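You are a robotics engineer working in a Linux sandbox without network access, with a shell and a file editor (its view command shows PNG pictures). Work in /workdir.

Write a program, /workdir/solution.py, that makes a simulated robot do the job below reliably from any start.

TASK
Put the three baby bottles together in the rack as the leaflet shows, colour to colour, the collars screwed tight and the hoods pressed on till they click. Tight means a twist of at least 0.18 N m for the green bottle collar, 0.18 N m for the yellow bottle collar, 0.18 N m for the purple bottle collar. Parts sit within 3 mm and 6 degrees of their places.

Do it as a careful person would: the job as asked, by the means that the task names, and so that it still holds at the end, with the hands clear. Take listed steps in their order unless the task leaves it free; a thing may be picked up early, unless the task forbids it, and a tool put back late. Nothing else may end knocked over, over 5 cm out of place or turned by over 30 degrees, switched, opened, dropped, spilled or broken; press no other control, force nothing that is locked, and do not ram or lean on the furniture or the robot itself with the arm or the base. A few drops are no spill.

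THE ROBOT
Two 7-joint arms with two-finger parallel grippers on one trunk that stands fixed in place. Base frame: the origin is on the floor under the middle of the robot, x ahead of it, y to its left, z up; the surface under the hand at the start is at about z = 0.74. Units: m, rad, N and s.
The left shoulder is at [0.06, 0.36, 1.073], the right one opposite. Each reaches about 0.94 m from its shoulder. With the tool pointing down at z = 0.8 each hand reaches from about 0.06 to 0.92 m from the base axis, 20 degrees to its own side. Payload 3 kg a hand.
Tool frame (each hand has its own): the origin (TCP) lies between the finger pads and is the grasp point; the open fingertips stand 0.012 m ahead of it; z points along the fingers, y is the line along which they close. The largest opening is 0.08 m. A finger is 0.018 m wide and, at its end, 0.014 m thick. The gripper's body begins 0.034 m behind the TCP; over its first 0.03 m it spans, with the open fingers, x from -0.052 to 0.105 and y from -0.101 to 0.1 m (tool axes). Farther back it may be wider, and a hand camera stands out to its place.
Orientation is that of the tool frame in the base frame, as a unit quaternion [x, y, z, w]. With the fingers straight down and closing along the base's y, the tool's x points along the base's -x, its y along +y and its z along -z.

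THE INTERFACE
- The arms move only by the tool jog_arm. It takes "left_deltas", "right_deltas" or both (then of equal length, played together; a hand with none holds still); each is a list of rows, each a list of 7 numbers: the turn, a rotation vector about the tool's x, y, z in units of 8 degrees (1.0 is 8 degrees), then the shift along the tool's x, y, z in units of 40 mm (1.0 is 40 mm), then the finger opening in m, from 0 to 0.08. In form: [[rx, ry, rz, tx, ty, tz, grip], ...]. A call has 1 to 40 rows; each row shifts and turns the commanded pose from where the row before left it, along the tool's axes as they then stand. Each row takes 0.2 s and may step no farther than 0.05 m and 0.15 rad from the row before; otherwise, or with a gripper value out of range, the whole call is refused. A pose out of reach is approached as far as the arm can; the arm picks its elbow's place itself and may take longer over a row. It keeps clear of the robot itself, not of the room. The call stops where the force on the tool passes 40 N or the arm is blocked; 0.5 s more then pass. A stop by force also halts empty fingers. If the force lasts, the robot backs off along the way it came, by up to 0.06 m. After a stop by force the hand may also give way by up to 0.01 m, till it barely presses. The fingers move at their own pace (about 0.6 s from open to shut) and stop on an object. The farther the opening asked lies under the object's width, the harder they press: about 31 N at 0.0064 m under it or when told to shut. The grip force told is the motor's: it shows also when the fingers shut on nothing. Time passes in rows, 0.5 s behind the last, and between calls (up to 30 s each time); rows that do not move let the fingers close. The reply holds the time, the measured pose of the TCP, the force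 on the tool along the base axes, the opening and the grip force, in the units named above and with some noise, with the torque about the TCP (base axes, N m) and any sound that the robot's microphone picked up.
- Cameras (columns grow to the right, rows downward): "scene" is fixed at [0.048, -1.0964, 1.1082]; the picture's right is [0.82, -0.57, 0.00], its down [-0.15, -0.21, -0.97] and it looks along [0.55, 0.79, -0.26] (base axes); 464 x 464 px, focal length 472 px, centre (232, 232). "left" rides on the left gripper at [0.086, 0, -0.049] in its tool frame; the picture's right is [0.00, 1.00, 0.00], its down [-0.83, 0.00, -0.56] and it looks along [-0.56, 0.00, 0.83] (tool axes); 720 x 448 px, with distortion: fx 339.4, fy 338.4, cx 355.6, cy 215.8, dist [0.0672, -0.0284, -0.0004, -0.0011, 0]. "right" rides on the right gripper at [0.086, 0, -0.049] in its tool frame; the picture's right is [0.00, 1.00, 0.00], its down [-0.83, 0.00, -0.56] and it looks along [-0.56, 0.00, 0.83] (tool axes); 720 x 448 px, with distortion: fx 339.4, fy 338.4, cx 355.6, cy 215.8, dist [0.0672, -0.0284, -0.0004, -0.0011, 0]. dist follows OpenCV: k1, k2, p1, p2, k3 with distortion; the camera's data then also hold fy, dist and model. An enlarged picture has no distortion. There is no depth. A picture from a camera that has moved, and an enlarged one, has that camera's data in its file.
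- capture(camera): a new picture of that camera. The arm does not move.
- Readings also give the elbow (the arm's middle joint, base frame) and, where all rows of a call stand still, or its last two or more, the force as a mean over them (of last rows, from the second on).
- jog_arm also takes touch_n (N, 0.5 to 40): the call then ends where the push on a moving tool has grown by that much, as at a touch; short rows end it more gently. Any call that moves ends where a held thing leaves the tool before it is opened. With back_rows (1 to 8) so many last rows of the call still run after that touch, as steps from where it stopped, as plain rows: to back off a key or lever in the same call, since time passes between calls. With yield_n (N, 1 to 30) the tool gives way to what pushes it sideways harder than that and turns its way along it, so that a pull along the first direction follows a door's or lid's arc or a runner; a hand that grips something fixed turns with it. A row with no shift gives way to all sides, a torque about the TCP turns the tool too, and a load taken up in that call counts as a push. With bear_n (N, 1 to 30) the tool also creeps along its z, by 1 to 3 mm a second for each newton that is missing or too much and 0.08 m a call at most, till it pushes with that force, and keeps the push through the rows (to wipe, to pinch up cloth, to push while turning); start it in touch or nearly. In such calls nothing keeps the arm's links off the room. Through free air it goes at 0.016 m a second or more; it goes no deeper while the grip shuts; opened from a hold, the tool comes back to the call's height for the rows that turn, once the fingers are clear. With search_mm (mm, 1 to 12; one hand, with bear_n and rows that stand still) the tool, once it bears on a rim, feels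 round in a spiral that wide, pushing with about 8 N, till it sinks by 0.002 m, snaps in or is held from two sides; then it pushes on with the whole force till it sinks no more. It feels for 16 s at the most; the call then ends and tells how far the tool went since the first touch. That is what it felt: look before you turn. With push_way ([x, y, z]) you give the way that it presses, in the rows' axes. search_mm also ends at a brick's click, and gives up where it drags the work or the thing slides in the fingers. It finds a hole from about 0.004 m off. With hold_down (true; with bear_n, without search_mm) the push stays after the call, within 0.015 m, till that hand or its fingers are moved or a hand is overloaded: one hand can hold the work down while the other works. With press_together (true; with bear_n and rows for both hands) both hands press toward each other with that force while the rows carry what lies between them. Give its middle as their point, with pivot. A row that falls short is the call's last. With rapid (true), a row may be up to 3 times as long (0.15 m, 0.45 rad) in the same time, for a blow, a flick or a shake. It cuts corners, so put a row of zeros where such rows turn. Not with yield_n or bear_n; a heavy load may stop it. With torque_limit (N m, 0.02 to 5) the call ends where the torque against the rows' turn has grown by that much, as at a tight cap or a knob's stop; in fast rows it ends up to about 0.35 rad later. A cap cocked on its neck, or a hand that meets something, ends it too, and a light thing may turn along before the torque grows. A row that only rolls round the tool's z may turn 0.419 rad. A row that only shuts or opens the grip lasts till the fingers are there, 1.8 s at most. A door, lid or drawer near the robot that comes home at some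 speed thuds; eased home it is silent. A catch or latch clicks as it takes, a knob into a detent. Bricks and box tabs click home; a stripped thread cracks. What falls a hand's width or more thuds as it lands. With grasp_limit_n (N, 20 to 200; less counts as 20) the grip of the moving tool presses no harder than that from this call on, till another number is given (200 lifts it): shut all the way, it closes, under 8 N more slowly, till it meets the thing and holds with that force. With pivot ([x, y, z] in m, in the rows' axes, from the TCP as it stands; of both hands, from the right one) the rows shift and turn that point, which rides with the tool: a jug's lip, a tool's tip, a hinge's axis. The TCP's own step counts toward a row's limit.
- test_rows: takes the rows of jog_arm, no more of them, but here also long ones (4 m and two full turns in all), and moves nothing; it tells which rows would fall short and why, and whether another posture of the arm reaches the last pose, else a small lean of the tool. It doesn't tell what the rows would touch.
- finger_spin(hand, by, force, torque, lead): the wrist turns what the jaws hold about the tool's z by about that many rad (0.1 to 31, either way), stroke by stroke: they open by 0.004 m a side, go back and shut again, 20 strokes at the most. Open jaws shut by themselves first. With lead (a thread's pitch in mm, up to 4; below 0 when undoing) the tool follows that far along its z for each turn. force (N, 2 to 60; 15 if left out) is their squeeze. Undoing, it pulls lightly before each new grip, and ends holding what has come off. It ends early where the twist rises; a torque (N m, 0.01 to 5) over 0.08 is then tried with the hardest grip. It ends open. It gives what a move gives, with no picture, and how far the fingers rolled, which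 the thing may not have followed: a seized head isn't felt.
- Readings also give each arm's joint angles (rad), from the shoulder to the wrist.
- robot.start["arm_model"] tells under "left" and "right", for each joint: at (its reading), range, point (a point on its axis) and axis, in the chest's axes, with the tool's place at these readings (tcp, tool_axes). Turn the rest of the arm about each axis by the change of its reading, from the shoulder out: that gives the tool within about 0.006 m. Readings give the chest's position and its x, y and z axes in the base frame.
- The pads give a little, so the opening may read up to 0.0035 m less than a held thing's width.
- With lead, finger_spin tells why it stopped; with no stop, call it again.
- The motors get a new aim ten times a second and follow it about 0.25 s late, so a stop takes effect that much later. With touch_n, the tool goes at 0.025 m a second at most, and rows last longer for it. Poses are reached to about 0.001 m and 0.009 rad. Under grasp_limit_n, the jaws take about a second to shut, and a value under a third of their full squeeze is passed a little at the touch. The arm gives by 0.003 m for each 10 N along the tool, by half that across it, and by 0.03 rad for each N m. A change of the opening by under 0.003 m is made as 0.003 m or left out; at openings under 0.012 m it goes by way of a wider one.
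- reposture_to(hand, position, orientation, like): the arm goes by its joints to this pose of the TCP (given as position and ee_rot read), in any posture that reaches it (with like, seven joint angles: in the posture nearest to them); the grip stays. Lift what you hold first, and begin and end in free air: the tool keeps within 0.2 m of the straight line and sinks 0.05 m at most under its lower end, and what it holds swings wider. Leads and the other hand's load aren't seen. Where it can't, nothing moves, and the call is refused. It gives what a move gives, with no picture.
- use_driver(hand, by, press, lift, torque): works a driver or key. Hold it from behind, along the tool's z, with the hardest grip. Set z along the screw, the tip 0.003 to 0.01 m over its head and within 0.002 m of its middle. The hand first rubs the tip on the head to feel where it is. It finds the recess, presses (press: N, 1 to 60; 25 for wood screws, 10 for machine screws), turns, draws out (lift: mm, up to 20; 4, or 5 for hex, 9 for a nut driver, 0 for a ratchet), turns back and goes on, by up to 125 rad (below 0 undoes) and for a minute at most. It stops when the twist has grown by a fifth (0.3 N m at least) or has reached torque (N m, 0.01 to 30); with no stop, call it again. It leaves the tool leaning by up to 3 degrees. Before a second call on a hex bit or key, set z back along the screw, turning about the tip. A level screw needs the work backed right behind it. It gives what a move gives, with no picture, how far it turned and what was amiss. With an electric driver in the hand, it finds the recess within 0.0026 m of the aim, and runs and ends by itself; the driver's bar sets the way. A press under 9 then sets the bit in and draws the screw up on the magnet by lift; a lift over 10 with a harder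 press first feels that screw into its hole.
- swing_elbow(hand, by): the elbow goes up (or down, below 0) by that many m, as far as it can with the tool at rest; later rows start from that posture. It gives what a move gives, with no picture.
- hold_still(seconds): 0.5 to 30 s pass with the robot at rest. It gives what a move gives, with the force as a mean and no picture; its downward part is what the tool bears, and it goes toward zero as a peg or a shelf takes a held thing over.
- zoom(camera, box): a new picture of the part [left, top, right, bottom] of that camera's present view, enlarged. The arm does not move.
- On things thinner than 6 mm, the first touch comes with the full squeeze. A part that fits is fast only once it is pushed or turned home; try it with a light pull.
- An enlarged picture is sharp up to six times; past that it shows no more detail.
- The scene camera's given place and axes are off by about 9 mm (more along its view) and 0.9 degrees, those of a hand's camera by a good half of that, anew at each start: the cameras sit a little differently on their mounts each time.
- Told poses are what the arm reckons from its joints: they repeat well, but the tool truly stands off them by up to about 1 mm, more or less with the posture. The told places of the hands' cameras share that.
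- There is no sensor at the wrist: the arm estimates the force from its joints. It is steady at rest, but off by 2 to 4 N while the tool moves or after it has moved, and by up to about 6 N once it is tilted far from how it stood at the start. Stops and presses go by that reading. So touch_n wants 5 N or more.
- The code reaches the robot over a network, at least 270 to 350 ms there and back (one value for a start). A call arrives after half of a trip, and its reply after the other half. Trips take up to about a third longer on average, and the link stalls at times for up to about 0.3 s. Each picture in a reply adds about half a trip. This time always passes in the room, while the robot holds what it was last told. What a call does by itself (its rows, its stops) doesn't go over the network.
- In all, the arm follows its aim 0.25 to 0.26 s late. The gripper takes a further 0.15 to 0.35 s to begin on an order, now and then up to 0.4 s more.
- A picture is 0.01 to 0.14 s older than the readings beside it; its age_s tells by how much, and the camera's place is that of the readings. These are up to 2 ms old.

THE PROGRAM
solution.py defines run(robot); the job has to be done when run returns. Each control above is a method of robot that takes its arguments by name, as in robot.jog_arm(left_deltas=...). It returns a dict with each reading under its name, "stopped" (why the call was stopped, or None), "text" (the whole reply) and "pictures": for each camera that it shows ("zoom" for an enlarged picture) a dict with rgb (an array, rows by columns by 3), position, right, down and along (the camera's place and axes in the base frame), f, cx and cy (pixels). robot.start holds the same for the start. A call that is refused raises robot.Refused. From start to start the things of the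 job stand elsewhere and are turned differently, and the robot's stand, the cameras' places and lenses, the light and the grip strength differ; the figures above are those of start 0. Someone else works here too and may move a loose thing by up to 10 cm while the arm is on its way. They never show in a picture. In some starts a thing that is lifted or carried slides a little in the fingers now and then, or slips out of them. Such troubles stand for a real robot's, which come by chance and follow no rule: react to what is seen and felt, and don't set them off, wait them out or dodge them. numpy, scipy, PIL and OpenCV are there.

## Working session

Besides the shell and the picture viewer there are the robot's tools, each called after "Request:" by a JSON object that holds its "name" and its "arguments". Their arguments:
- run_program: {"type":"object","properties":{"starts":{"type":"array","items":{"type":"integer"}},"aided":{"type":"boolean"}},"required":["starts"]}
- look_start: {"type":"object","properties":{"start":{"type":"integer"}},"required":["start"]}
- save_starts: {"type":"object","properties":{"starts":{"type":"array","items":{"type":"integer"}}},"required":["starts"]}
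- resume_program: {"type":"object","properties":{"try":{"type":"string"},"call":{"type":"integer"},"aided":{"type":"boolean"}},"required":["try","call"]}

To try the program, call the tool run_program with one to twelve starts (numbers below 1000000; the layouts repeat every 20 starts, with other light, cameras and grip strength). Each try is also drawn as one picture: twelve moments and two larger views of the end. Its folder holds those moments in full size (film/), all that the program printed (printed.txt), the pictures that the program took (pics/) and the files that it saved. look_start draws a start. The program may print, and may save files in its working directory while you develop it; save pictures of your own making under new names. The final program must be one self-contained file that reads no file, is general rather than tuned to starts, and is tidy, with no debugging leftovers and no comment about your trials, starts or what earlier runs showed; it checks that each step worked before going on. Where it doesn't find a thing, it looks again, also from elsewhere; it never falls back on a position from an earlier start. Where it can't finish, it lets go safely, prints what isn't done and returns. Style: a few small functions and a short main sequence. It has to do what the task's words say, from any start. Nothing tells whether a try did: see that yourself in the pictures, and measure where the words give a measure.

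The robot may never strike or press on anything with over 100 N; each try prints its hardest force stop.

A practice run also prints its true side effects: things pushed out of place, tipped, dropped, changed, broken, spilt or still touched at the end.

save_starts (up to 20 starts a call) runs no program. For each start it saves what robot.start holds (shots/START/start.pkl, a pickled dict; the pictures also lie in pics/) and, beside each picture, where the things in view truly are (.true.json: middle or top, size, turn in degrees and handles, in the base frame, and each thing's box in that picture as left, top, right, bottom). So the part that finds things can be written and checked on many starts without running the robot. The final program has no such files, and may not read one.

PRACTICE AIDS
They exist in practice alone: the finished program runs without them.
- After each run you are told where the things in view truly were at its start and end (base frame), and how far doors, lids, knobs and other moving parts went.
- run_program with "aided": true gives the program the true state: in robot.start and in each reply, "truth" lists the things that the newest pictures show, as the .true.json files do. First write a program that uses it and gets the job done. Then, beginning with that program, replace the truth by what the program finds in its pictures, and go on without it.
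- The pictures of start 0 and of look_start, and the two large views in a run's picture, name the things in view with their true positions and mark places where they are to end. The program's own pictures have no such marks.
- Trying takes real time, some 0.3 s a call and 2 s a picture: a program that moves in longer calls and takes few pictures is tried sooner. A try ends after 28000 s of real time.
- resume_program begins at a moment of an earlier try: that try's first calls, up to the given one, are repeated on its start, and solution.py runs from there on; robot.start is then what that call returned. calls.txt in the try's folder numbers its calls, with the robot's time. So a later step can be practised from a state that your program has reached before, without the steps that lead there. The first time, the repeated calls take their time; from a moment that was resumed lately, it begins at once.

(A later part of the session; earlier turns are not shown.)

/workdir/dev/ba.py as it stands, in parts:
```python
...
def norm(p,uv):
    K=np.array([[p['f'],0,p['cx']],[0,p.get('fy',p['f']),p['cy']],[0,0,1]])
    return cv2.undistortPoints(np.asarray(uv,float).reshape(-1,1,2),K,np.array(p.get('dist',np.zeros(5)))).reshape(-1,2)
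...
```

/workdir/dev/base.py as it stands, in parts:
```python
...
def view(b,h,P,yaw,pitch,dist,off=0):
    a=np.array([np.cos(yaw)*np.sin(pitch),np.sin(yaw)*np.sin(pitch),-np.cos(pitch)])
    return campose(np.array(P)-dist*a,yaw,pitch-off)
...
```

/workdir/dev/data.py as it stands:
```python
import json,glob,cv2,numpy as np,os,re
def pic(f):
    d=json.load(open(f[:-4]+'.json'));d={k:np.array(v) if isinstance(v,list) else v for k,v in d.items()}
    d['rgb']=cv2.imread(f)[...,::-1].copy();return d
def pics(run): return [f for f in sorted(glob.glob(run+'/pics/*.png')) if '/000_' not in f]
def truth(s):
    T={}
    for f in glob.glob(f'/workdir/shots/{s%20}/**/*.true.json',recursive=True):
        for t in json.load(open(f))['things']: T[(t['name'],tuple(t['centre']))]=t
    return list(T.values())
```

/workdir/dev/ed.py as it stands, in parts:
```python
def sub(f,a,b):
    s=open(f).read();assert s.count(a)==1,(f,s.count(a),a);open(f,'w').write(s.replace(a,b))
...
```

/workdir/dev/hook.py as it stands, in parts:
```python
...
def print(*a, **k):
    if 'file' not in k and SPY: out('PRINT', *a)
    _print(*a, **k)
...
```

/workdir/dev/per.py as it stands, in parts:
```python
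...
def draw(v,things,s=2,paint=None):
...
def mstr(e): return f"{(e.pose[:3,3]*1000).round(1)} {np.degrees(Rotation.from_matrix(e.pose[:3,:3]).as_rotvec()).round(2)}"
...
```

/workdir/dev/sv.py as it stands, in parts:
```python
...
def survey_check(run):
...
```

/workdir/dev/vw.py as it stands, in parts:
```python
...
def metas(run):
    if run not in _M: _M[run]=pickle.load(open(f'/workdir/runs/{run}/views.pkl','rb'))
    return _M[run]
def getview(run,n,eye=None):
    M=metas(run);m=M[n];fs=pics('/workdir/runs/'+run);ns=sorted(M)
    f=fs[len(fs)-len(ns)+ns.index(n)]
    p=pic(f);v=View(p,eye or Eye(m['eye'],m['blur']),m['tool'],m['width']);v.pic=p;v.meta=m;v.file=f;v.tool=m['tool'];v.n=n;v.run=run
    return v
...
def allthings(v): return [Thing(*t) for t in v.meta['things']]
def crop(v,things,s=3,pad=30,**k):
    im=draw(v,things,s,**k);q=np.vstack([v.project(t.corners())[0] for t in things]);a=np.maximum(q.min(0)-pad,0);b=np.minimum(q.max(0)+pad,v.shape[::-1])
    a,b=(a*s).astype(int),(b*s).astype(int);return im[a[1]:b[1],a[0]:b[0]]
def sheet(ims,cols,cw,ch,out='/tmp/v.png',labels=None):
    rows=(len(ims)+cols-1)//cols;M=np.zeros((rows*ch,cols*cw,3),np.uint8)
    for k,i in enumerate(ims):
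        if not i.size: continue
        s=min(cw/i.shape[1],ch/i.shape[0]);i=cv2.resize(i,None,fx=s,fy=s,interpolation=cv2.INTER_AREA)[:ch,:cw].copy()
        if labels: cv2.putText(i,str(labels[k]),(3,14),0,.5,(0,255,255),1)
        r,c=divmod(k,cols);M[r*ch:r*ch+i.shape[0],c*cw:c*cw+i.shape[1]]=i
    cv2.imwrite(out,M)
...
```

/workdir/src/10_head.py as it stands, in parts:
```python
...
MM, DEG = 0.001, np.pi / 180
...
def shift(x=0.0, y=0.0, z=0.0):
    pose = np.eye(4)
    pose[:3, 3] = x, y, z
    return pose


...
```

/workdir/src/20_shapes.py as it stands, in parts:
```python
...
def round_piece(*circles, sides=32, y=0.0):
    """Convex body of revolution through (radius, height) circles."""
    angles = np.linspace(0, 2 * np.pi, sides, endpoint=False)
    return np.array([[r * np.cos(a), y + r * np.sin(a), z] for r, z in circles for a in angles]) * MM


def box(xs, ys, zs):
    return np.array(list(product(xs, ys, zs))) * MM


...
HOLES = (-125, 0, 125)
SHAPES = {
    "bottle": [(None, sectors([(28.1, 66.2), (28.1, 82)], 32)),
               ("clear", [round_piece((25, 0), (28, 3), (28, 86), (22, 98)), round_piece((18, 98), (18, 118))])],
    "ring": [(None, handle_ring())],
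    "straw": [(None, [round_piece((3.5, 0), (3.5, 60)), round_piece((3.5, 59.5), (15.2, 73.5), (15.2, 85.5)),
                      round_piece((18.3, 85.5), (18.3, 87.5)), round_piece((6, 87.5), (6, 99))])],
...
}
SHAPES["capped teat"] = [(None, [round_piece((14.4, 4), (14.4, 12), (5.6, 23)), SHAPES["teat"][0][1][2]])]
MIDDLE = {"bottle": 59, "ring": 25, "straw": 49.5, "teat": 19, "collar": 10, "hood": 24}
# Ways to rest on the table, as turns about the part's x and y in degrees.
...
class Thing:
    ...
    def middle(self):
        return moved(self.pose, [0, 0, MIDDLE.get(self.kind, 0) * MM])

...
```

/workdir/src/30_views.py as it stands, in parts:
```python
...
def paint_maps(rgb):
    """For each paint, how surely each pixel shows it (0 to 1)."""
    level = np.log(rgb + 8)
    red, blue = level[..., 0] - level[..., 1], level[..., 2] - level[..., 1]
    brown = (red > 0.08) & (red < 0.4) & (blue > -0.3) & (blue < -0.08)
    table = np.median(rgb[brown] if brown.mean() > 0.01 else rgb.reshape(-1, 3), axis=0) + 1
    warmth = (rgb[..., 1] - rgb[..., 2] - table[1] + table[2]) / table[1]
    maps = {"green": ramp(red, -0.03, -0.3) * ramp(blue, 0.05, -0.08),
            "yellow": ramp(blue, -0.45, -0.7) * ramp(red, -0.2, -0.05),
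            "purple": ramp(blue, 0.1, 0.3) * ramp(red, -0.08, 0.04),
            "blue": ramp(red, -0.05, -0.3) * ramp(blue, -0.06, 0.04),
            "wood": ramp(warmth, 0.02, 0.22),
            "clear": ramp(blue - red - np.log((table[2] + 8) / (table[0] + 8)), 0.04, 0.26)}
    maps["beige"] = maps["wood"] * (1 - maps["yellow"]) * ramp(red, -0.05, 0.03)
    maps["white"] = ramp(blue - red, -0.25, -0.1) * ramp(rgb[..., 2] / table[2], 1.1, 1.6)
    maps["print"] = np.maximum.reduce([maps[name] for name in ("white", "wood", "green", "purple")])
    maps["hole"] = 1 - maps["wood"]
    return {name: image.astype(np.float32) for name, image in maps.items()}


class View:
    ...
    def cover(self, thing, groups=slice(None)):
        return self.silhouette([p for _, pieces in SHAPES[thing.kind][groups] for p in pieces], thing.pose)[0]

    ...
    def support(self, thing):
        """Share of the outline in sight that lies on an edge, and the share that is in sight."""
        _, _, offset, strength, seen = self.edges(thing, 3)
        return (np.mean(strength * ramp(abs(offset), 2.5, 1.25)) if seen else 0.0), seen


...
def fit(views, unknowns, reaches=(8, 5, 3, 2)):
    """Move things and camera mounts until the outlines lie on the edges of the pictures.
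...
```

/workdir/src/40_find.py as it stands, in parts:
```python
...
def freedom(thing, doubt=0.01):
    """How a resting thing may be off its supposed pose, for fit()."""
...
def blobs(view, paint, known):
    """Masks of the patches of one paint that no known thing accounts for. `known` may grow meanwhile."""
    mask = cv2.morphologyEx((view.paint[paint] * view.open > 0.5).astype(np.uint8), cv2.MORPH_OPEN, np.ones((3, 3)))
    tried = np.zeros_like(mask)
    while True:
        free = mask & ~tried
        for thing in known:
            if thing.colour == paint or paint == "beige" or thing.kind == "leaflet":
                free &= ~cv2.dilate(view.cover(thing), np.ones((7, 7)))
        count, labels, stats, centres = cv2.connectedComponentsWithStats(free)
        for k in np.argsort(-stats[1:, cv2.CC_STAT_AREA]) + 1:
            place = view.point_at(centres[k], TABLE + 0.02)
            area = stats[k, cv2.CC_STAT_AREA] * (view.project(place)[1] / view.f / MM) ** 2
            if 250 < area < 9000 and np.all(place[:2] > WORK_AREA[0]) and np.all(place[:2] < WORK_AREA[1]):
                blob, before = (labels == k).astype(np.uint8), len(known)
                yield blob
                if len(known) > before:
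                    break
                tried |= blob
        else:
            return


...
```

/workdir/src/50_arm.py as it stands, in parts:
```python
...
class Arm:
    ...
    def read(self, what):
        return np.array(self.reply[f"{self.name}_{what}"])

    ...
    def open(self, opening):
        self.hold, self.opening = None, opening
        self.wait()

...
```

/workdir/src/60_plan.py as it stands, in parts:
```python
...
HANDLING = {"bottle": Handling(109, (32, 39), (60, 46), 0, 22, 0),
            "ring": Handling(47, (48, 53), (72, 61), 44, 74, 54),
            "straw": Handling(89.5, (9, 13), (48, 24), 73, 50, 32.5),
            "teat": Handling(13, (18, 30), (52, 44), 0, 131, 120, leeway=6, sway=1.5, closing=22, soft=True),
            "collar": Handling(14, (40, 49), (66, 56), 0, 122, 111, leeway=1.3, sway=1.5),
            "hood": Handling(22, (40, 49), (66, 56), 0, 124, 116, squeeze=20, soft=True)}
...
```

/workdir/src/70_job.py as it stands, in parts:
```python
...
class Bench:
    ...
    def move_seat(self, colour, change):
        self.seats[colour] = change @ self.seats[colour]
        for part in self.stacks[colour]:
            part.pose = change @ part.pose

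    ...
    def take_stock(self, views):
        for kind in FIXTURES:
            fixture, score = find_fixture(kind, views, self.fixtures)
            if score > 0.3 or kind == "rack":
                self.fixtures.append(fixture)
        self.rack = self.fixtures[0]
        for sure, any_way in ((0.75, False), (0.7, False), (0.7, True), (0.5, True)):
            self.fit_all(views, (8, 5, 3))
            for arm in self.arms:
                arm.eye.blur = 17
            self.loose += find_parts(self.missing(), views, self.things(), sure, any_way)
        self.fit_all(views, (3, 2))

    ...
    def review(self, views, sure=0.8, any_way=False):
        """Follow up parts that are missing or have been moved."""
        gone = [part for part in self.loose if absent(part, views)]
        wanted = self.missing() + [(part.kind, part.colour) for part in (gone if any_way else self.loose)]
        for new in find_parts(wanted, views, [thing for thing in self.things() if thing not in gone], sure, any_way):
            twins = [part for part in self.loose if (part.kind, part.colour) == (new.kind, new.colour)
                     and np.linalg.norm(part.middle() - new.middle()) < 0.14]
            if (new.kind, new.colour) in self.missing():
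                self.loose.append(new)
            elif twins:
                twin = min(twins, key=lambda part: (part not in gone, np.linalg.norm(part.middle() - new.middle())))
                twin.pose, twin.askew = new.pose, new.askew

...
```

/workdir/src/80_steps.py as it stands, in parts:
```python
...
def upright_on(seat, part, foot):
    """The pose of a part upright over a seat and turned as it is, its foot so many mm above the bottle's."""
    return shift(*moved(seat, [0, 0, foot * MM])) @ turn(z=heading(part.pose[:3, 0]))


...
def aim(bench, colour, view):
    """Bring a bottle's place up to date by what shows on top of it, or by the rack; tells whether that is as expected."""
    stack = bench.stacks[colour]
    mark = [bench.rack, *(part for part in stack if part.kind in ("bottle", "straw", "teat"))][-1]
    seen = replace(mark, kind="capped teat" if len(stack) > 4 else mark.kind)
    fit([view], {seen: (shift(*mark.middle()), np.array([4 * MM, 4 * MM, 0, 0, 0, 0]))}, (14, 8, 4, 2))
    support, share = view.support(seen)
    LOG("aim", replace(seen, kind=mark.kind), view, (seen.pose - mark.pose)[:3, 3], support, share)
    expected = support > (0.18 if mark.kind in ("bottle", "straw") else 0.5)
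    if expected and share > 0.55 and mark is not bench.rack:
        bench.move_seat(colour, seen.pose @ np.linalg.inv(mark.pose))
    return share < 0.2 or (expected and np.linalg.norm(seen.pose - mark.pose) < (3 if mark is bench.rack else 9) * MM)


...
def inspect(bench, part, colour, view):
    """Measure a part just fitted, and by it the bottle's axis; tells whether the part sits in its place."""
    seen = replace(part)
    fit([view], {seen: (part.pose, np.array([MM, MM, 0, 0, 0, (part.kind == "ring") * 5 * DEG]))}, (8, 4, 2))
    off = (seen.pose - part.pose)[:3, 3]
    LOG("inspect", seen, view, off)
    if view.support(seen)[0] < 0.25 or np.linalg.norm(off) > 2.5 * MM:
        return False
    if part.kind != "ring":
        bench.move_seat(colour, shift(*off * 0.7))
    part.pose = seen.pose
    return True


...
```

View /tmp/v.png

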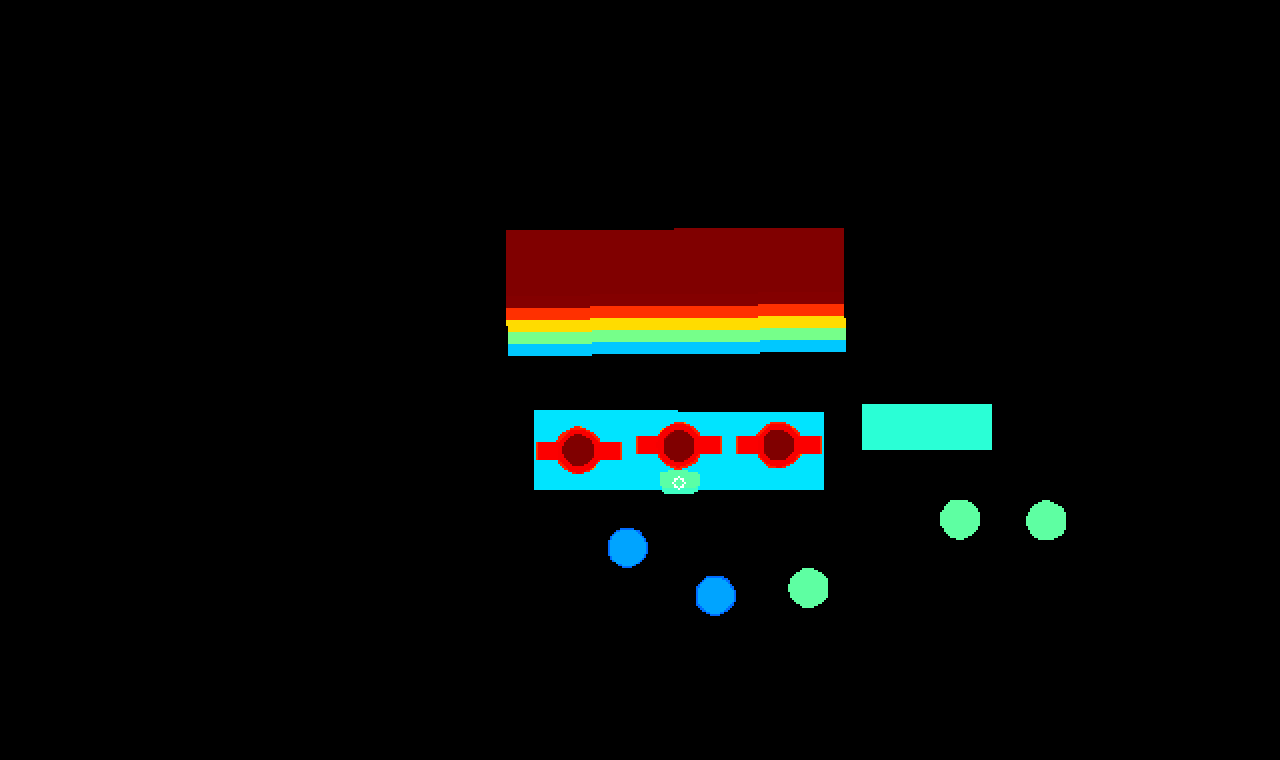

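```bash
cd /workdir && cat > /tmp/t.py <<'E'
exec(open('/workdir/dev/vw.py').read())
np.set_printoptions(precision=3,suppress=True)
M=metas('030_start79');last=None
for n in sorted(M):
    y=[(Thing(*t).middle(),t[3]) for t in M[n]['things'] if t[0]=='collar' and t[1]=='yellow']
    tr=[x['centre'] for x in M[n]['truth'] if 'yellow' in x['name'] and 'collar' in x['name']]
    s=str(y)
    if s!=last or n<35: print(n,M[n]['hand'],y,tr)
    last=s
ns=sorted(M)[:14]
sheet([draw(getview('030_start79',n),allthings(getview('030_start79',ns[-1])),1) for n in ns[:12]],3,560,348,labels=ns)
E
python /tmp/t.py; cat dev/sv.py; cat dev/per.py
```

```text
5 left [] [[0.307, 0.101, 0.75]]
8 right [] [[0.307, 0.101, 0.75]]
12 left [] [[0.307, 0.101, 0.75]]
14 left [] [[0.307, 0.101, 0.75]]
16 left [] [[0.307, 0.101, 0.75]]
19 right [] [[0.307, 0.101, 0.75]]
21 right [] [[0.307, 0.101, 0.75]]
23 right [] [[0.307, 0.101, 0.75]]
25 right [(array([ 0.495, -0.151,  0.762]), True)] [[0.307, 0.101, 0.75]]
27 right [(array([ 0.495, -0.151,  0.762]), True)] [[0.307, 0.101, 0.75]]
29 right [(array([ 0.495, -0.151,  0.762]), True)] [[0.307, 0.101, 0.75]]
31 right [(array([ 0.495, -0.151,  0.762]), True)] [[0.307, 0.101, 0.75]]
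35 left [(array([ 0.495, -0.151,  0.763]), True)] [[0.307, 0.101, 0.75]]
exec(open('/workdir/dev/vw.py').read())
def survey_check(run):
    M=metas(run);ns=sorted(M)[:8];b=Bench(Fake(int(run.split('start')[1].split('_')[0])));eyes={a.name:a.eye for a in b.arms}
    V=[getview(run,n,eyes[M[n]['hand']]) for n in ns];t0=time.time();b.take_stock(V);bad=[]
    for t in b.loose:
        c=[x for x in (true_of(v,t) for v in V) if x]
        if c:
            x=min(c,key=lambda x:np.linalg.norm(t.middle()-x['centre']));e=np.linalg.norm(t.middle()-x['centre'])*1000
            if e>3 or t.askew or abs(t.lean()/DEG-x.get('tilt',0))>4: bad.append((str(t),t.askew,round(e,1),round(t.lean()/DEG),x.get('tilt',0)))
    print(run,len(b.loose),b.missing(),len(b.fixtures),bad,'%.0fs'%(time.time()-t0),flush=True);return b,V
if sys.argv[0].endswith('sv.py'):
    for r in sys.argv[1:]: survey_check(r)
import sys,time;sys.path[:0]=['/workdir/dev']
from data import *
exec(''.join(open(f).read() for f in sorted(glob.glob('/workdir/src/[1-4]*.py'))))
np.set_printoptions(precision=4,suppress=True,linewidth=150)
CAM=np.eye(4);CAM[:3,3]=.086,0,-.049;s_,c_=.5621,.8271;CAM[:3,:3]=np.array([[0,1,0],[-c_,0,-s_],[-s_,0,c_]]).T
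def mkview(f,eye,opening=.08):
    p=pic(f);T=np.eye(4);T[:3,3]=p['position'];T[:3,:3]=np.column_stack([p['right'],p['down'],p['along']])
    v=View(p,eye,T@np.linalg.inv(CAM),opening);v.file=f;v.pic=p;return v
def load(run):
    eyes={'left':Eye(),'right':Eye()}
    return eyes,[mkview(f,eyes['left' if 'left' in f else 'right']) for f in pics(run)[:8]]
def draw(v,things,s=2,paint=None):
    p=v.pic;K=np.array([[v.f,0,v.centre[0]],[0,v.f,v.centre[1]],[0,0,1]]);K2=K.copy();K2[1,1]=p['fy']
    im=cv2.undistort(p['rgb'],K2,p['dist'].astype(float),None,K)[...,::-1] if paint is None else cv2.cvtColor((v.paint[paint]*255).astype('u1'),cv2.COLOR_GRAY2BGR)
    im=(im*(.6+.4*v.open[...,None])).astype('u1');im=cv2.resize(im,None,fx=s,fy=s,interpolation=cv2.INTER_CUBIC)
    for t in things:
        P,n,o,st,_=v.edges(t,3)
        for q,a,b in zip(v.project(P)[0],o,st):
            c=(0,255,0) if b>.5 and abs(a)<1.5 else (0,0,255)
            u,w=((q+.5)*s-.5).round().astype(int);im[max(w,0):w+2,max(u,0):u+2]=c
    return im
def mstr(e): return f"{(e.pose[:3,3]*1000).round(1)} {np.degrees(Rotation.from_matrix(e.pose[:3,:3]).as_rotvec()).round(2)}"
def compare(s,parts):
    T=truth(s);E=[];msg=[]
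    for t in T:
        kind=[k for k in ('collar','hood','teat','straw','ring','bottle') if k in t['name']][0]
        c=[p for p in parts if p.kind==kind and (p.colour in t['name'] or kind in('teat','straw'))]
        if not c: msg.append('MISSING '+t['name']);continue
        e=min((p.middle()-t['centre'] for p in c),key=np.linalg.norm)*1000;E.append(e)
        if np.linalg.norm(e)>3: msg.append(f"{t['name']} {e.round(1)}")
    return f"n={len(parts)} rms {np.sqrt(np.mean(np.square(E),0)).round(1)} {msg}"
def survey(run):
    eyes,V=load(run);known=[]
    for k in FIXTURES: known.append(find_fixture(k,V,known)[0])
    U={e:(None,MOUNT_SPREAD) for e in eyes.values()}
    parts=[]
    for sure,rest in ((.75,False),(.75,False),(.75,True),(.55,True)):
        fit(V,{**U,**{t:freedom(t) for t in known[::2]+parts}},(8,5,3))
        w=list(PARTS)
        for p in parts: w.remove((p.kind,p.colour))
        if not w: break
        parts+=find_parts(w,V,known+parts,sure,rest)
    fit(V,{**U,**{t:freedom(t) for t in known[::2]+parts}},(3,2))
    return eyes,V,known,parts
def bias(V,things):
    B={}
    for t in things:
        for gi,g in enumerate(SHAPES[t.kind]):
            SHAPES['tmp']=[g];q=Thing('tmp',t.colour,t.pose)
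            for v in V:
                P,n,o,s,_=v.edges(q,3);B.setdefault((t.kind if t.kind in('rack','stand','leaflet','bottle') else '')+(g[0] or t.colour),[]).append(np.c_[o,s])
    out=''
    for k,x in sorted(B.items()):
        x=np.vstack(x);g=x[x[:,1]>.5,0];out+=f"{k} {np.median(g):.2f}±{np.median(abs(g-np.median(g)))*1.5:.1f}({len(g)/len(x):.1f}) " if len(g) else ''
    return out
import pickle
def pk(f,eye,w=.08):
    p=pickle.load(open(f,'rb'));T=np.eye(4);T[:3,3]=p['position'];T[:3,:3]=np.column_stack([p['right'],p['down'],p['along']])
    p.setdefault('fy',p['f']);p['dist']=np.array(p.get('dist',np.zeros(5)),float)
    v=View(p,eye,T@np.linalg.inv(CAM),w);v.pic=p;v.tool=T@np.linalg.inv(CAM);return v
```

View /tmp/v.png

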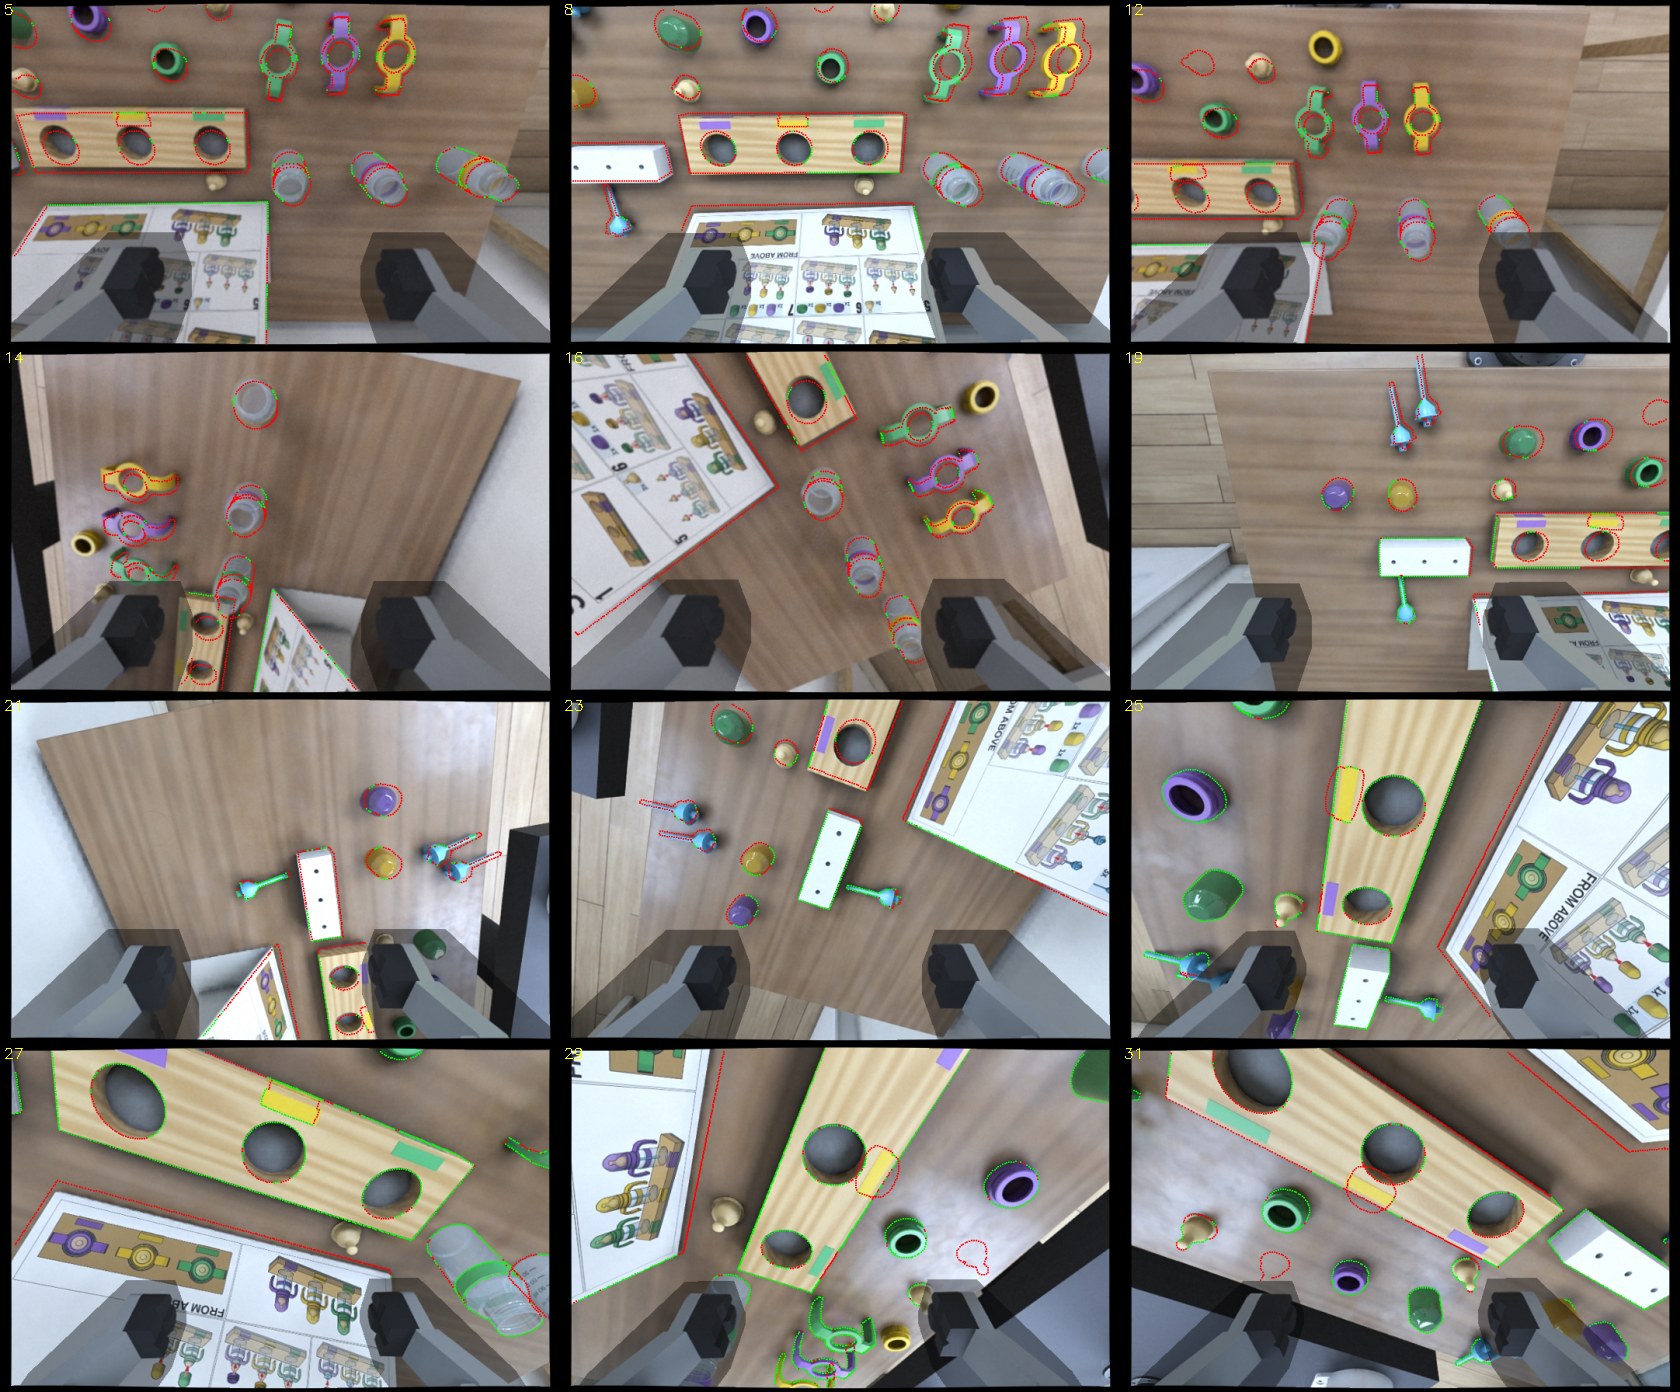

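```bash
cd /workdir && cat > /tmp/t.py <<'E'
exec(open('/workdir/dev/sv.py').read().split("if sys.argv[0].endswith('sv.py')")[0])
DEBUG=1
b,V=survey_check('030_start79')
for a in b.arms: print(a.name,mstr(a.eye))
t=Thing('collar','yellow',shift(.307,.101,.74))
fit(V,{t:freedom(t)},(8,5,2));print(t.middle(),[np.round(v.support(t),2) for v in V])
sheet([crop(v,[t],s=4,pad=25) for v in V if v.support(t)[1]>.2]+[crop(v,[t],s=4,pad=25,paint='yellow') for v in V if v.support(t)[1]>.2],3,400,400)
E
python /tmp/t.py | cut -c1-220
```

```text
beige [ 0.442 -0.309  0.76 ] [('teat', '', 0, 1.88, 0.88)]
beige [ 0.616 -0.024  0.76 ] [('teat', '', 0, 1.75, 0.75)]
green [0.409 0.085 0.76 ] [('ring', '', 0, 1.95, 0.96)]
green [ 0.412 -0.082  0.76 ] [('collar', '', 0, 1.99, 0.99), ('hood', '', 0, 1.71, 0.71)]
green [ 0.366 -0.289  0.76 ] [('hood', '', 0, 1.92, 0.92), ('collar', '', 0, 1.47, 0.47), ('bottle', '', 0, 1.03, 0.03), ('ring', '', 0, 0.72, 0.11)]
green [ 0.499 -0.028  0.76 ] [('collar', '', 0, 1.12, 0.16)]
green [0.578 0.104 0.76 ] [('bottle', '', 0, 1.85, 0.85)]
purple [0.399 0.177 0.76 ] [('ring', '', 0, 1.94, 0.97)]
purple [ 0.359 -0.188  0.76 ] [('collar', '', 0, 1.99, 0.99), ('hood', '', 0, 1.65, 0.65), ('ring', '', 0, 0.72, 0.04)]
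purple [0.59 0.25 0.76] [('bottle', '', 0, 1.87, 0.87)]
yellow [0.403 0.261 0.76 ] [('ring', '', 0, 1.86, 0.89)]
yellow [0.588 0.422 0.76 ] [('bottle', '', 0, 1.67, 0.67)]
beige [ 0.337 -0.009  0.76 ] [('teat', '', 0, 1.86, 0.86)]
beige [ 0.615 -0.029  0.76 ] [('teat', '', 0, 1.75, 0.75)]
blue [ 0.672 -0.49   0.76 ] [('straw', '', 80, 1.99, 0.99)]
blue [ 0.331 -0.452  0.76 ] [('straw', '', 79, 1.23, 0.23)]
yellow [ 0.448 -0.482  0.76 ] [('hood', '', 0, 1.82, 0.82), ('collar', '', 0, 1.67, 0.67), ('bottle', '', 0, 1.05, 0.05), ('ring', '', 0, 0.82, 0.15)]
beige [ 0.618 -0.024  0.76 ] [('teat', '', 0, 1.75, 0.75)]
yellow [0.305 0.104 0.76 ] [('collar', '', 0, 1.56, 0.56), ('hood', '', 0, 1.44, 0.44)]
yellow [0.593 0.407 0.76 ] [('bottle', '', 0, 1.67, 0.67)]
beige [ 0.62  -0.023  0.76 ] [('teat', '', 0, 1.75, 0.75)]
yellow [0.328 0.121 0.76 ] [('bottle', '', 0, 1.08, 0.08)]
beige [ 0.615 -0.027  0.76 ] [('teat', '', 0, 1.75, 0.75)]
yellow [0.582 0.424 0.76 ] [('bottle', '', 0, 1.66, 0.66)]
blue [ 0.3   -0.466  0.76 ] [('straw', '', 78, 2.0, 1.0)]
blue [ 0.337 -0.505  0.76 ] [('straw', '', 79, 2.0, 1.0)]
purple [ 0.447 -0.611  0.76 ] [('hood', '', 0, 1.94, 0.94), ('collar', '', 0, 1.38, 0.39)]
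yellow [ 0.497 -0.135  0.76 ] [('ring', '', 0, 1.08, 0.08), ('collar', '', 0, 1.04, 0.04), ('bottle', '', 0, 1.03, 0.03)]
yellow [0.587 0.415 0.76 ] [('bottle', '', 0, 1.78, 0.78)]
yellow [0.307 0.104 0.76 ] [('collar', '', 0, 1.56, 0.56), ('hood', '', 0, 1.43, 0.43)]
yellow [ 0.496 -0.135  0.76 ] [('ring', '', 0, 1.09, 0.09), ('collar', '', 0, 1.04, 0.04), ('bottle', '', 0, 1.04, 0.04)]
yellow [ 0.5   -0.155  0.76 ] [('collar', 'A', 102, 1.58, 0.68), ('collar', 'A', 101, 1.54, 0.64), ('collar', 'A', 75, 1.5, 0.6), ('collar', 'A', 75, 1.49, 0.59)]
yellow [ 0.5   -0.152  0.76 ] [('collar', 'A', 102, 1.6, 0.7), ('collar', 'A', 104, 1.58, 0.68), ('collar', 'A', 75, 1.48, 0.6), ('collar', 'A', 75, 1.48, 0.6)]
030_start79 18 [] 3 [('yellow collar', True, np.float64(314.5), 104, 0)] 9s
left [2.3 1.9 2.7] [-0.48  0.07 -0.57]
right [ 2.2  0.7 -9.4] [ 0.31 -0.06  0.42]
[0.3068 0.1011 0.75  ] [array([0., 0.]), array([1.  , 0.07]), array([0.99, 0.98]), array([0.37, 0.98]), array([0.34, 0.98]), array([0., 0.]), array([0., 0.]), array([0., 0.])]
```

View /tmp/v.png

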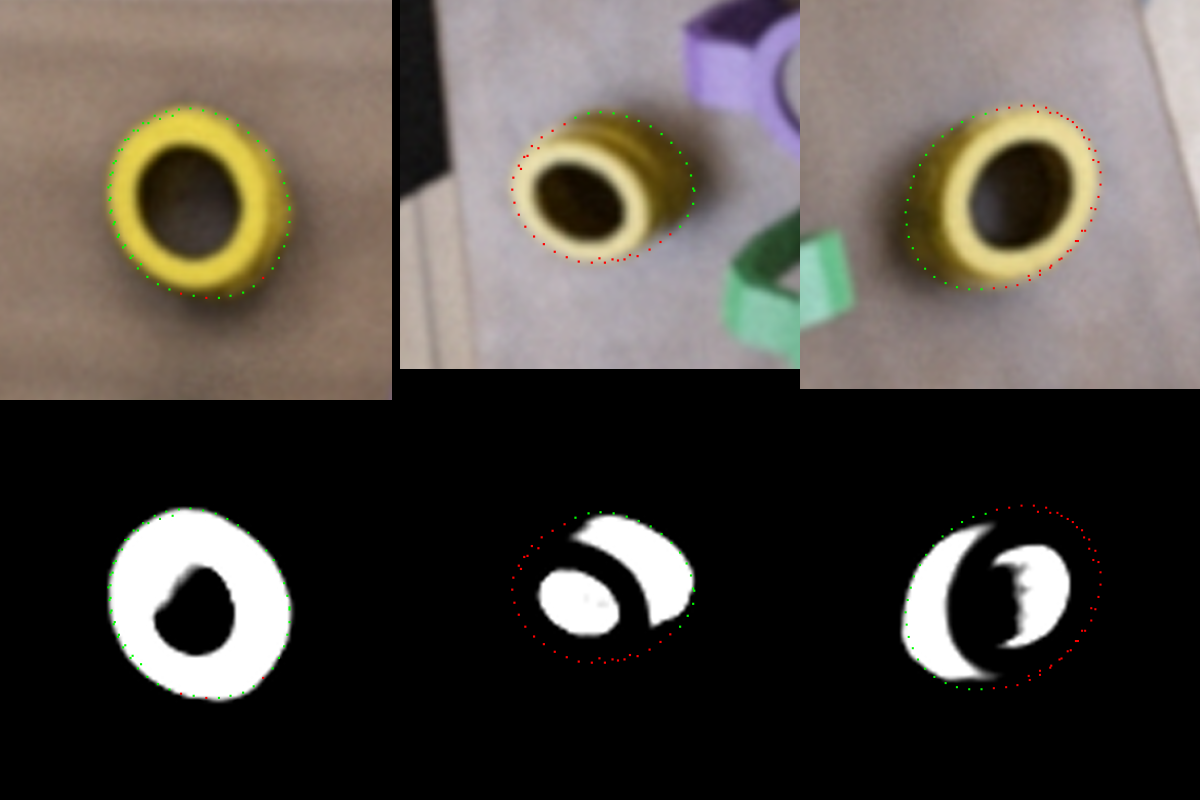

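```bash
cd /workdir && cat > /tmp/e.py <<'E'
exec(open('/workdir/dev/ed.py').read())
f='src/30_views.py'
sub(f,'''    maps["white"] =''','''    maps["yellow"] = np.maximum(maps["yellow"], 0.38 * maps["beige"])  # glare makes yellow pale
    maps["white"] =''')
f='src/20_shapes.py'
sub(f,'''SHAPES["capped teat"] = [(None, [round_piece((14.4, 4), (14.4, 12), (5.6, 23)), SHAPES["teat"][0][1][2]])]
''','''SHAPES["seated straw"] = [(None, SHAPES["straw"][0][1][2:])]
SHAPES["capped teat"] = [(None, [round_piece((14.4, 4), (14.4, 12), (5.6, 23)), SHAPES["teat"][0][1][2]])]
SHAPES["tags"] = [(None, [box((x - 13, x + 13), (y - 30, y + 30), (30,)) for x in (-43, 32) for y in HOLES])]
''')
f='src/40_find.py'
sub(f,'''    tried = np.zeros_like(mask)
''','''    tried, tags = np.zeros_like(mask), view.cover(replace(known[0], kind="tags"))
''')
sub(f,'''                blob, before = (labels == k).astype(np.uint8), len(known)
                yield blob
''','''                blob, before = (labels == k).astype(np.uint8), len(known)
                if np.mean(tags[blob > 0]) < 0.8:
                    yield blob
''')
sub(f,'''    """Masks of the patches of one paint that no known thing accounts for. `known` may grow meanwhile."""''','''    """Masks of the patches of one paint that no known thing accounts for. `known` starts with the rack and may grow."""''')
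f='src/70_job.py'
sub(f,'((0.75, False), (0.7, False), (0.7, True), (0.5, True))','((0.75, False), (0.7, False), (0.55, False), (0.6, True))')
sub(f,'''                     and np.linalg.norm(part.middle() - new.middle()) < 0.14]''','''                     and (part.askew or np.linalg.norm(part.middle() - new.middle()) < 0.14)]''')
E
python /tmp/e.py; sed -n '/def silhouette/,/return mask/p' src/30_views.py | head -3; cat > /tmp/t.py <<'E'
exec(open('/workdir/dev/vw.py').read())
v=getview('030_start79',27);r=allthings(v)[0]
im=draw(v,[],1);m=v.cover(replace(r,kind='tags'));im[m>0]=im[m>0]*.6+np.array([0,0,100]);cv2.imwrite('/tmp/v.png',im)
E
python /tmp/t.py; nproc; ls runs/*/views.pkl | cut -d/ -f2 | grep -v "^02[578]" | xargs -P4 -n4 python dev/sv.py
```

```text
    def silhouette(self, pieces, pose):
        """Mask of some pieces, and the corners (base frame) round the outline of each."""
        points = moved(pose, np.vstack(pieces))
2
026_start49 18 [] 3 [] 40s
022_start40 18 [] 3 [] 46s
026_start41 18 [] 3 [] 46s
024_start40 18 [] 3 [] 49s
026_start51 18 [] 3 [('blue straw', True, np.float64(1.7), 47, 47)] 47s
026_start44 18 [] 3 [] 42s
023_start40 18 [] 3 [] 47s
024_start42 18 [] 3 [] 44s
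026_start46 18 [] 3 [] 34s
026_start52 18 [] 3 [] 45s
024_start43 18 [] 3 [] 44s
023_start42 18 [] 3 [] 46s
026_start47 18 [] 3 [] 43s
026_start53 18 [] 3 [] 44s
023_start43 18 [] 3 [] 44s
024_start45 18 [] 3 [] 46s
026_start56 18 [] 3 [] 43s
029_start64 18 [] 3 [] 44s
030_start75 18 [] 3 [] 44s
030_start62 18 [] 3 [] 46s
029_start68 16 [('hood', 'yellow'), ('straw', 'blue')] 3 [('blue straw', False, np.float64(62.3), 82, 80), ('green collar', True, np.float64(577.1), 70, 0)] 31s
026_start57 18 [] 3 [] 48s
030_start68 18 [] 3 [] 41s
030_start79 18 [] 3 [] 47s
026_start58 18 [] 3 [] 42s
029_start71 18 [] 3 [('blue straw', True, np.float64(0.8), 47, 47)] 52s
030_start70 18 [] 3 [] 50s
030_start84 18 [] 3 [] 47s
026_start59 18 [] 3 [] 49s
029_start77 18 [] 3 [] 46s
030_start97 18 [] 3 [] 37s
030_start74 18 [] 3 [] 39s
```

View /tmp/v.png

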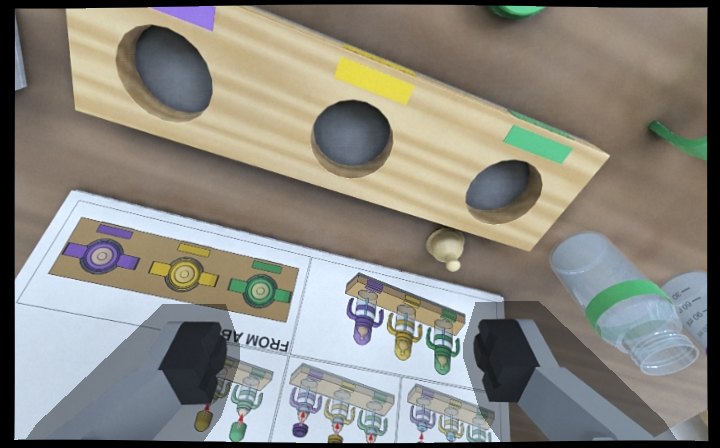

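```bash
cd /workdir && cat > /tmp/e.py <<'E'
exec(open('/workdir/dev/ed.py').read())
sub('src/20_shapes.py','box((x - 13, x + 13), (y - 30, y + 30), (30,))','box((x - 13, x + 13), (y - 30, y + 30), (5, 31))')
f='src/80_steps.py'
sub(f,'''    seen = replace(mark, kind="capped teat" if len(stack) > 4 else mark.kind)
    fit([view], {seen: (shift(*mark.middle()), np.array([4 * MM, 4 * MM, 0, 0, 0, 0]))}, (14, 8, 4, 2))
''','''    seen = replace(mark, kind="capped teat" if len(stack) > 4 else "seated straw" if len(stack) == 3 else mark.kind)
    fit([view], {seen: (shift(*mark.middle()), np.array([4 * MM, 4 * MM, 0, 0, 0, 0]))}, (14, 8, 4, 2))
''')
sub(f,'''(0.18 if mark.kind in ("bottle", "straw") else 0.5)''','''(0.18 if mark.kind == "bottle" else 0.5)''')
sub(f,'''    if view.support(seen)[0] < 0.25 or np.linalg.norm(off) > 2.5 * MM:
        return False
    if part.kind != "ring":
        bench.move_seat(colour, shift(*off * 0.7))
    part.pose = seen.pose
    return True
''','''    support = view.support(seen)[0]
    sits = support > 0.25 and np.linalg.norm(off) < (4 if part.kind == "straw" else 2.5) * MM
    if part.kind not in ("ring", "straw") and (sits or support > 0.7):
        bench.move_seat(colour, shift(*off * 0.7))
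    if sits:
        part.pose = upright_on(bench.seats[colour], seen, HANDLING[part.kind].seat)
    return sits
''')
E
python /tmp/e.py; python /tmp/t.py; grep -v "^\[.*\]   test" runs/030_start97/log.txt | cut -c1-220 | sed -n '/^\[36[0-9]/,/^\[47[0-9]/p' | head -60; sed -n '370,416p' runs/030_start97/calls.txt | cut -c1-200
```

```text
[363 676s] picked green collar  right [ 546.1 -127.8  756.9] [89.9 -0.   0.2] slant 0 open 66 cost 0.5 w 47.1
[368 682s] grip green collar [-0. -0. -0.] lean -0.0 sup 1.00/1.00 pic 368 err [ 0.4 -0.5  0.1] tilt 0.3/0 | before err [ 0.4 -0.5  0.1] tilt 0.3/0 [15.3  0.2  0.1]
[368 682s] aim beige teat off [-0.1 -0.1  0. ] sup 0.97 seen 0.83 pic 368 err [ 0.9 -0.4  0. ] tilt 0.0/0 | load err [ 0.4 -0.5  0.1] tilt 0.3/0
[371 688s] entry [-0.2 -0.8 -3.4] F [ 0.9 -2.  -0.3]
[372 696s] depth [-0.2  0.1  0.1] F [ 0.7 -2.8  7.2]
[376 701s] inspect green collar off [-0.  -0.7  0. ] sup 0.44 seen 0.99 pic 376 err [ 0.9 -0.3  0. ] tilt 0.0/0
[382 720s] stroke green turned 305 [] left 4.5 [ 743.  -125.3  882.4] [-0.8  0.9 10.7] w 41.1
[391 738s] stroke green turned 304 [] left 1.9 [ 742.8 -125.1  879. ] [-0.4 -1.1 11.2] w 41.3
[400 756s] stroke green turned 304 [] left 0.0 [ 743.  -124.3  875.4] [-0.7 -2.6 14.1] w 41.3
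[412 772s] PRINT Trouble: the green collar can't be gripped to turn it
[418 781s] picked green collar  right [ 742.6 -126.6  880.8] [14.9  0.   0.1] slant 0 open 66 cost 0.5 w 0.0
[421 787s] PRINT Trouble: the jaws didn't get hold of the green collar
[438 828s] follow yellow collar [777.5 -10.2 750. ] sup 0.03 seen 0.99 pic 438 err [-22.5   3.8   0. ] tilt 0.0/0
[438 828s] PRINT Trouble: the yellow collar isn't where it was
[439 834s] PRINT Trouble: there is no way to take the green collar
[439 834s] PRINT Trouble: there is no way to take the green collar
[442 840s] follow yellow collar [801.3 -15.4 750. ] sup 1.00 seen 0.99 pic 442 err [ 1.3 -1.4  0. ] tilt 0.0/0
[446 848s] picked yellow collar  left [800.4 -13.9 757. ] [-60.   24.8  -0.1] slant 25 open 66 cost 1.2 w 46.9
[450 857s] passed yellow collar  left [578.8  60.5 756.7] [-0.  23.1 -0.2] slant 25 open 66 cost 1.2 w 46.9
[454 860s] follow yellow collar [578.2  60.4 750. ] sup 1.00 seen 0.99 pic 454 err [1.2 0.4 0. ] tilt 0.0/0
[458 871s] follow yellow collar [577.8  59.5 750. ] sup 1.00 seen 0.99 pic 458 err [ 0.8 -0.5  0. ] tilt 0.0/0
[462 878s] picked yellow collar  right [577.9  59.5 756.7] [22.6 -0.1  0. ] slant 0 open 66 cost 0.4 w 47.1
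[467 884s] grip yellow collar [-0.   0.   0.2] lean 0.0 sup 0.83/0.99 pic 467 err [ 0.2 -0.3 -0.4] tilt 0.2/0 | before err [ 0.2 -0.3 -0.2] tilt 0.2/0 [29.5 -0.3 -0.2]
[467 884s] aim beige teat off [1.6 0.5 0. ] sup 0.93 seen 0.79 pic 467 err [ 0.2 -0.4  0. ] tilt 0.0/0 | load err [ 0.2 -0.3 -0.2] tilt 0.2/0
[470 890s] entry [-0.4  0.3 -4. ] F [ 1.2 -0.2 -0.5]
370 686.6 s jog_arm
371 687.9 s jog_arm
372 696.4 s jog_arm
373 697.4 s jog_arm
374 699.4 s jog_arm
375 701.1 s jog_arm
376 701.4 s capture
377 710.1 s jog_arm
378 711.3 s jog_arm
379 712.4 s jog_arm
380 714.3 s jog_arm
381 715.9 s jog_arm
382 720.4 s jog_arm
383 721.5 s jog_arm
384 722.6 s jog_arm
385 724.1 s jog_arm
386 727.8 s jog_arm
387 728.9 s jog_arm
388 729.9 s jog_arm
389 731.8 s jog_arm
390 733.5 s jog_arm
391 738.0 s jog_arm
392 739.0 s jog_arm
393 740.0 s jog_arm
394 741.9 s jog_arm
395 745.6 s jog_arm
396 746.6 s jog_arm
397 747.9 s jog_arm
398 749.7 s jog_arm
399 751.4 s jog_arm
400 756.0 s jog_arm
401 757.1 s jog_arm
402 758.1 s jog_arm
403 759.5 s jog_arm
404 761.5 s jog_arm
405 762.5 s jog_arm
406 763.8 s jog_arm
407 765.9 s jog_arm
408 766.9 s jog_arm
409 768.0 s jog_arm
410 769.0 s jog_arm
411 770.9 s jog_arm
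412 772.5 s jog_arm
413 773.0 s test_rows
414 774.6 s jog_arm
415 775.9 s jog_arm
416 778.3 s jog_arm
```

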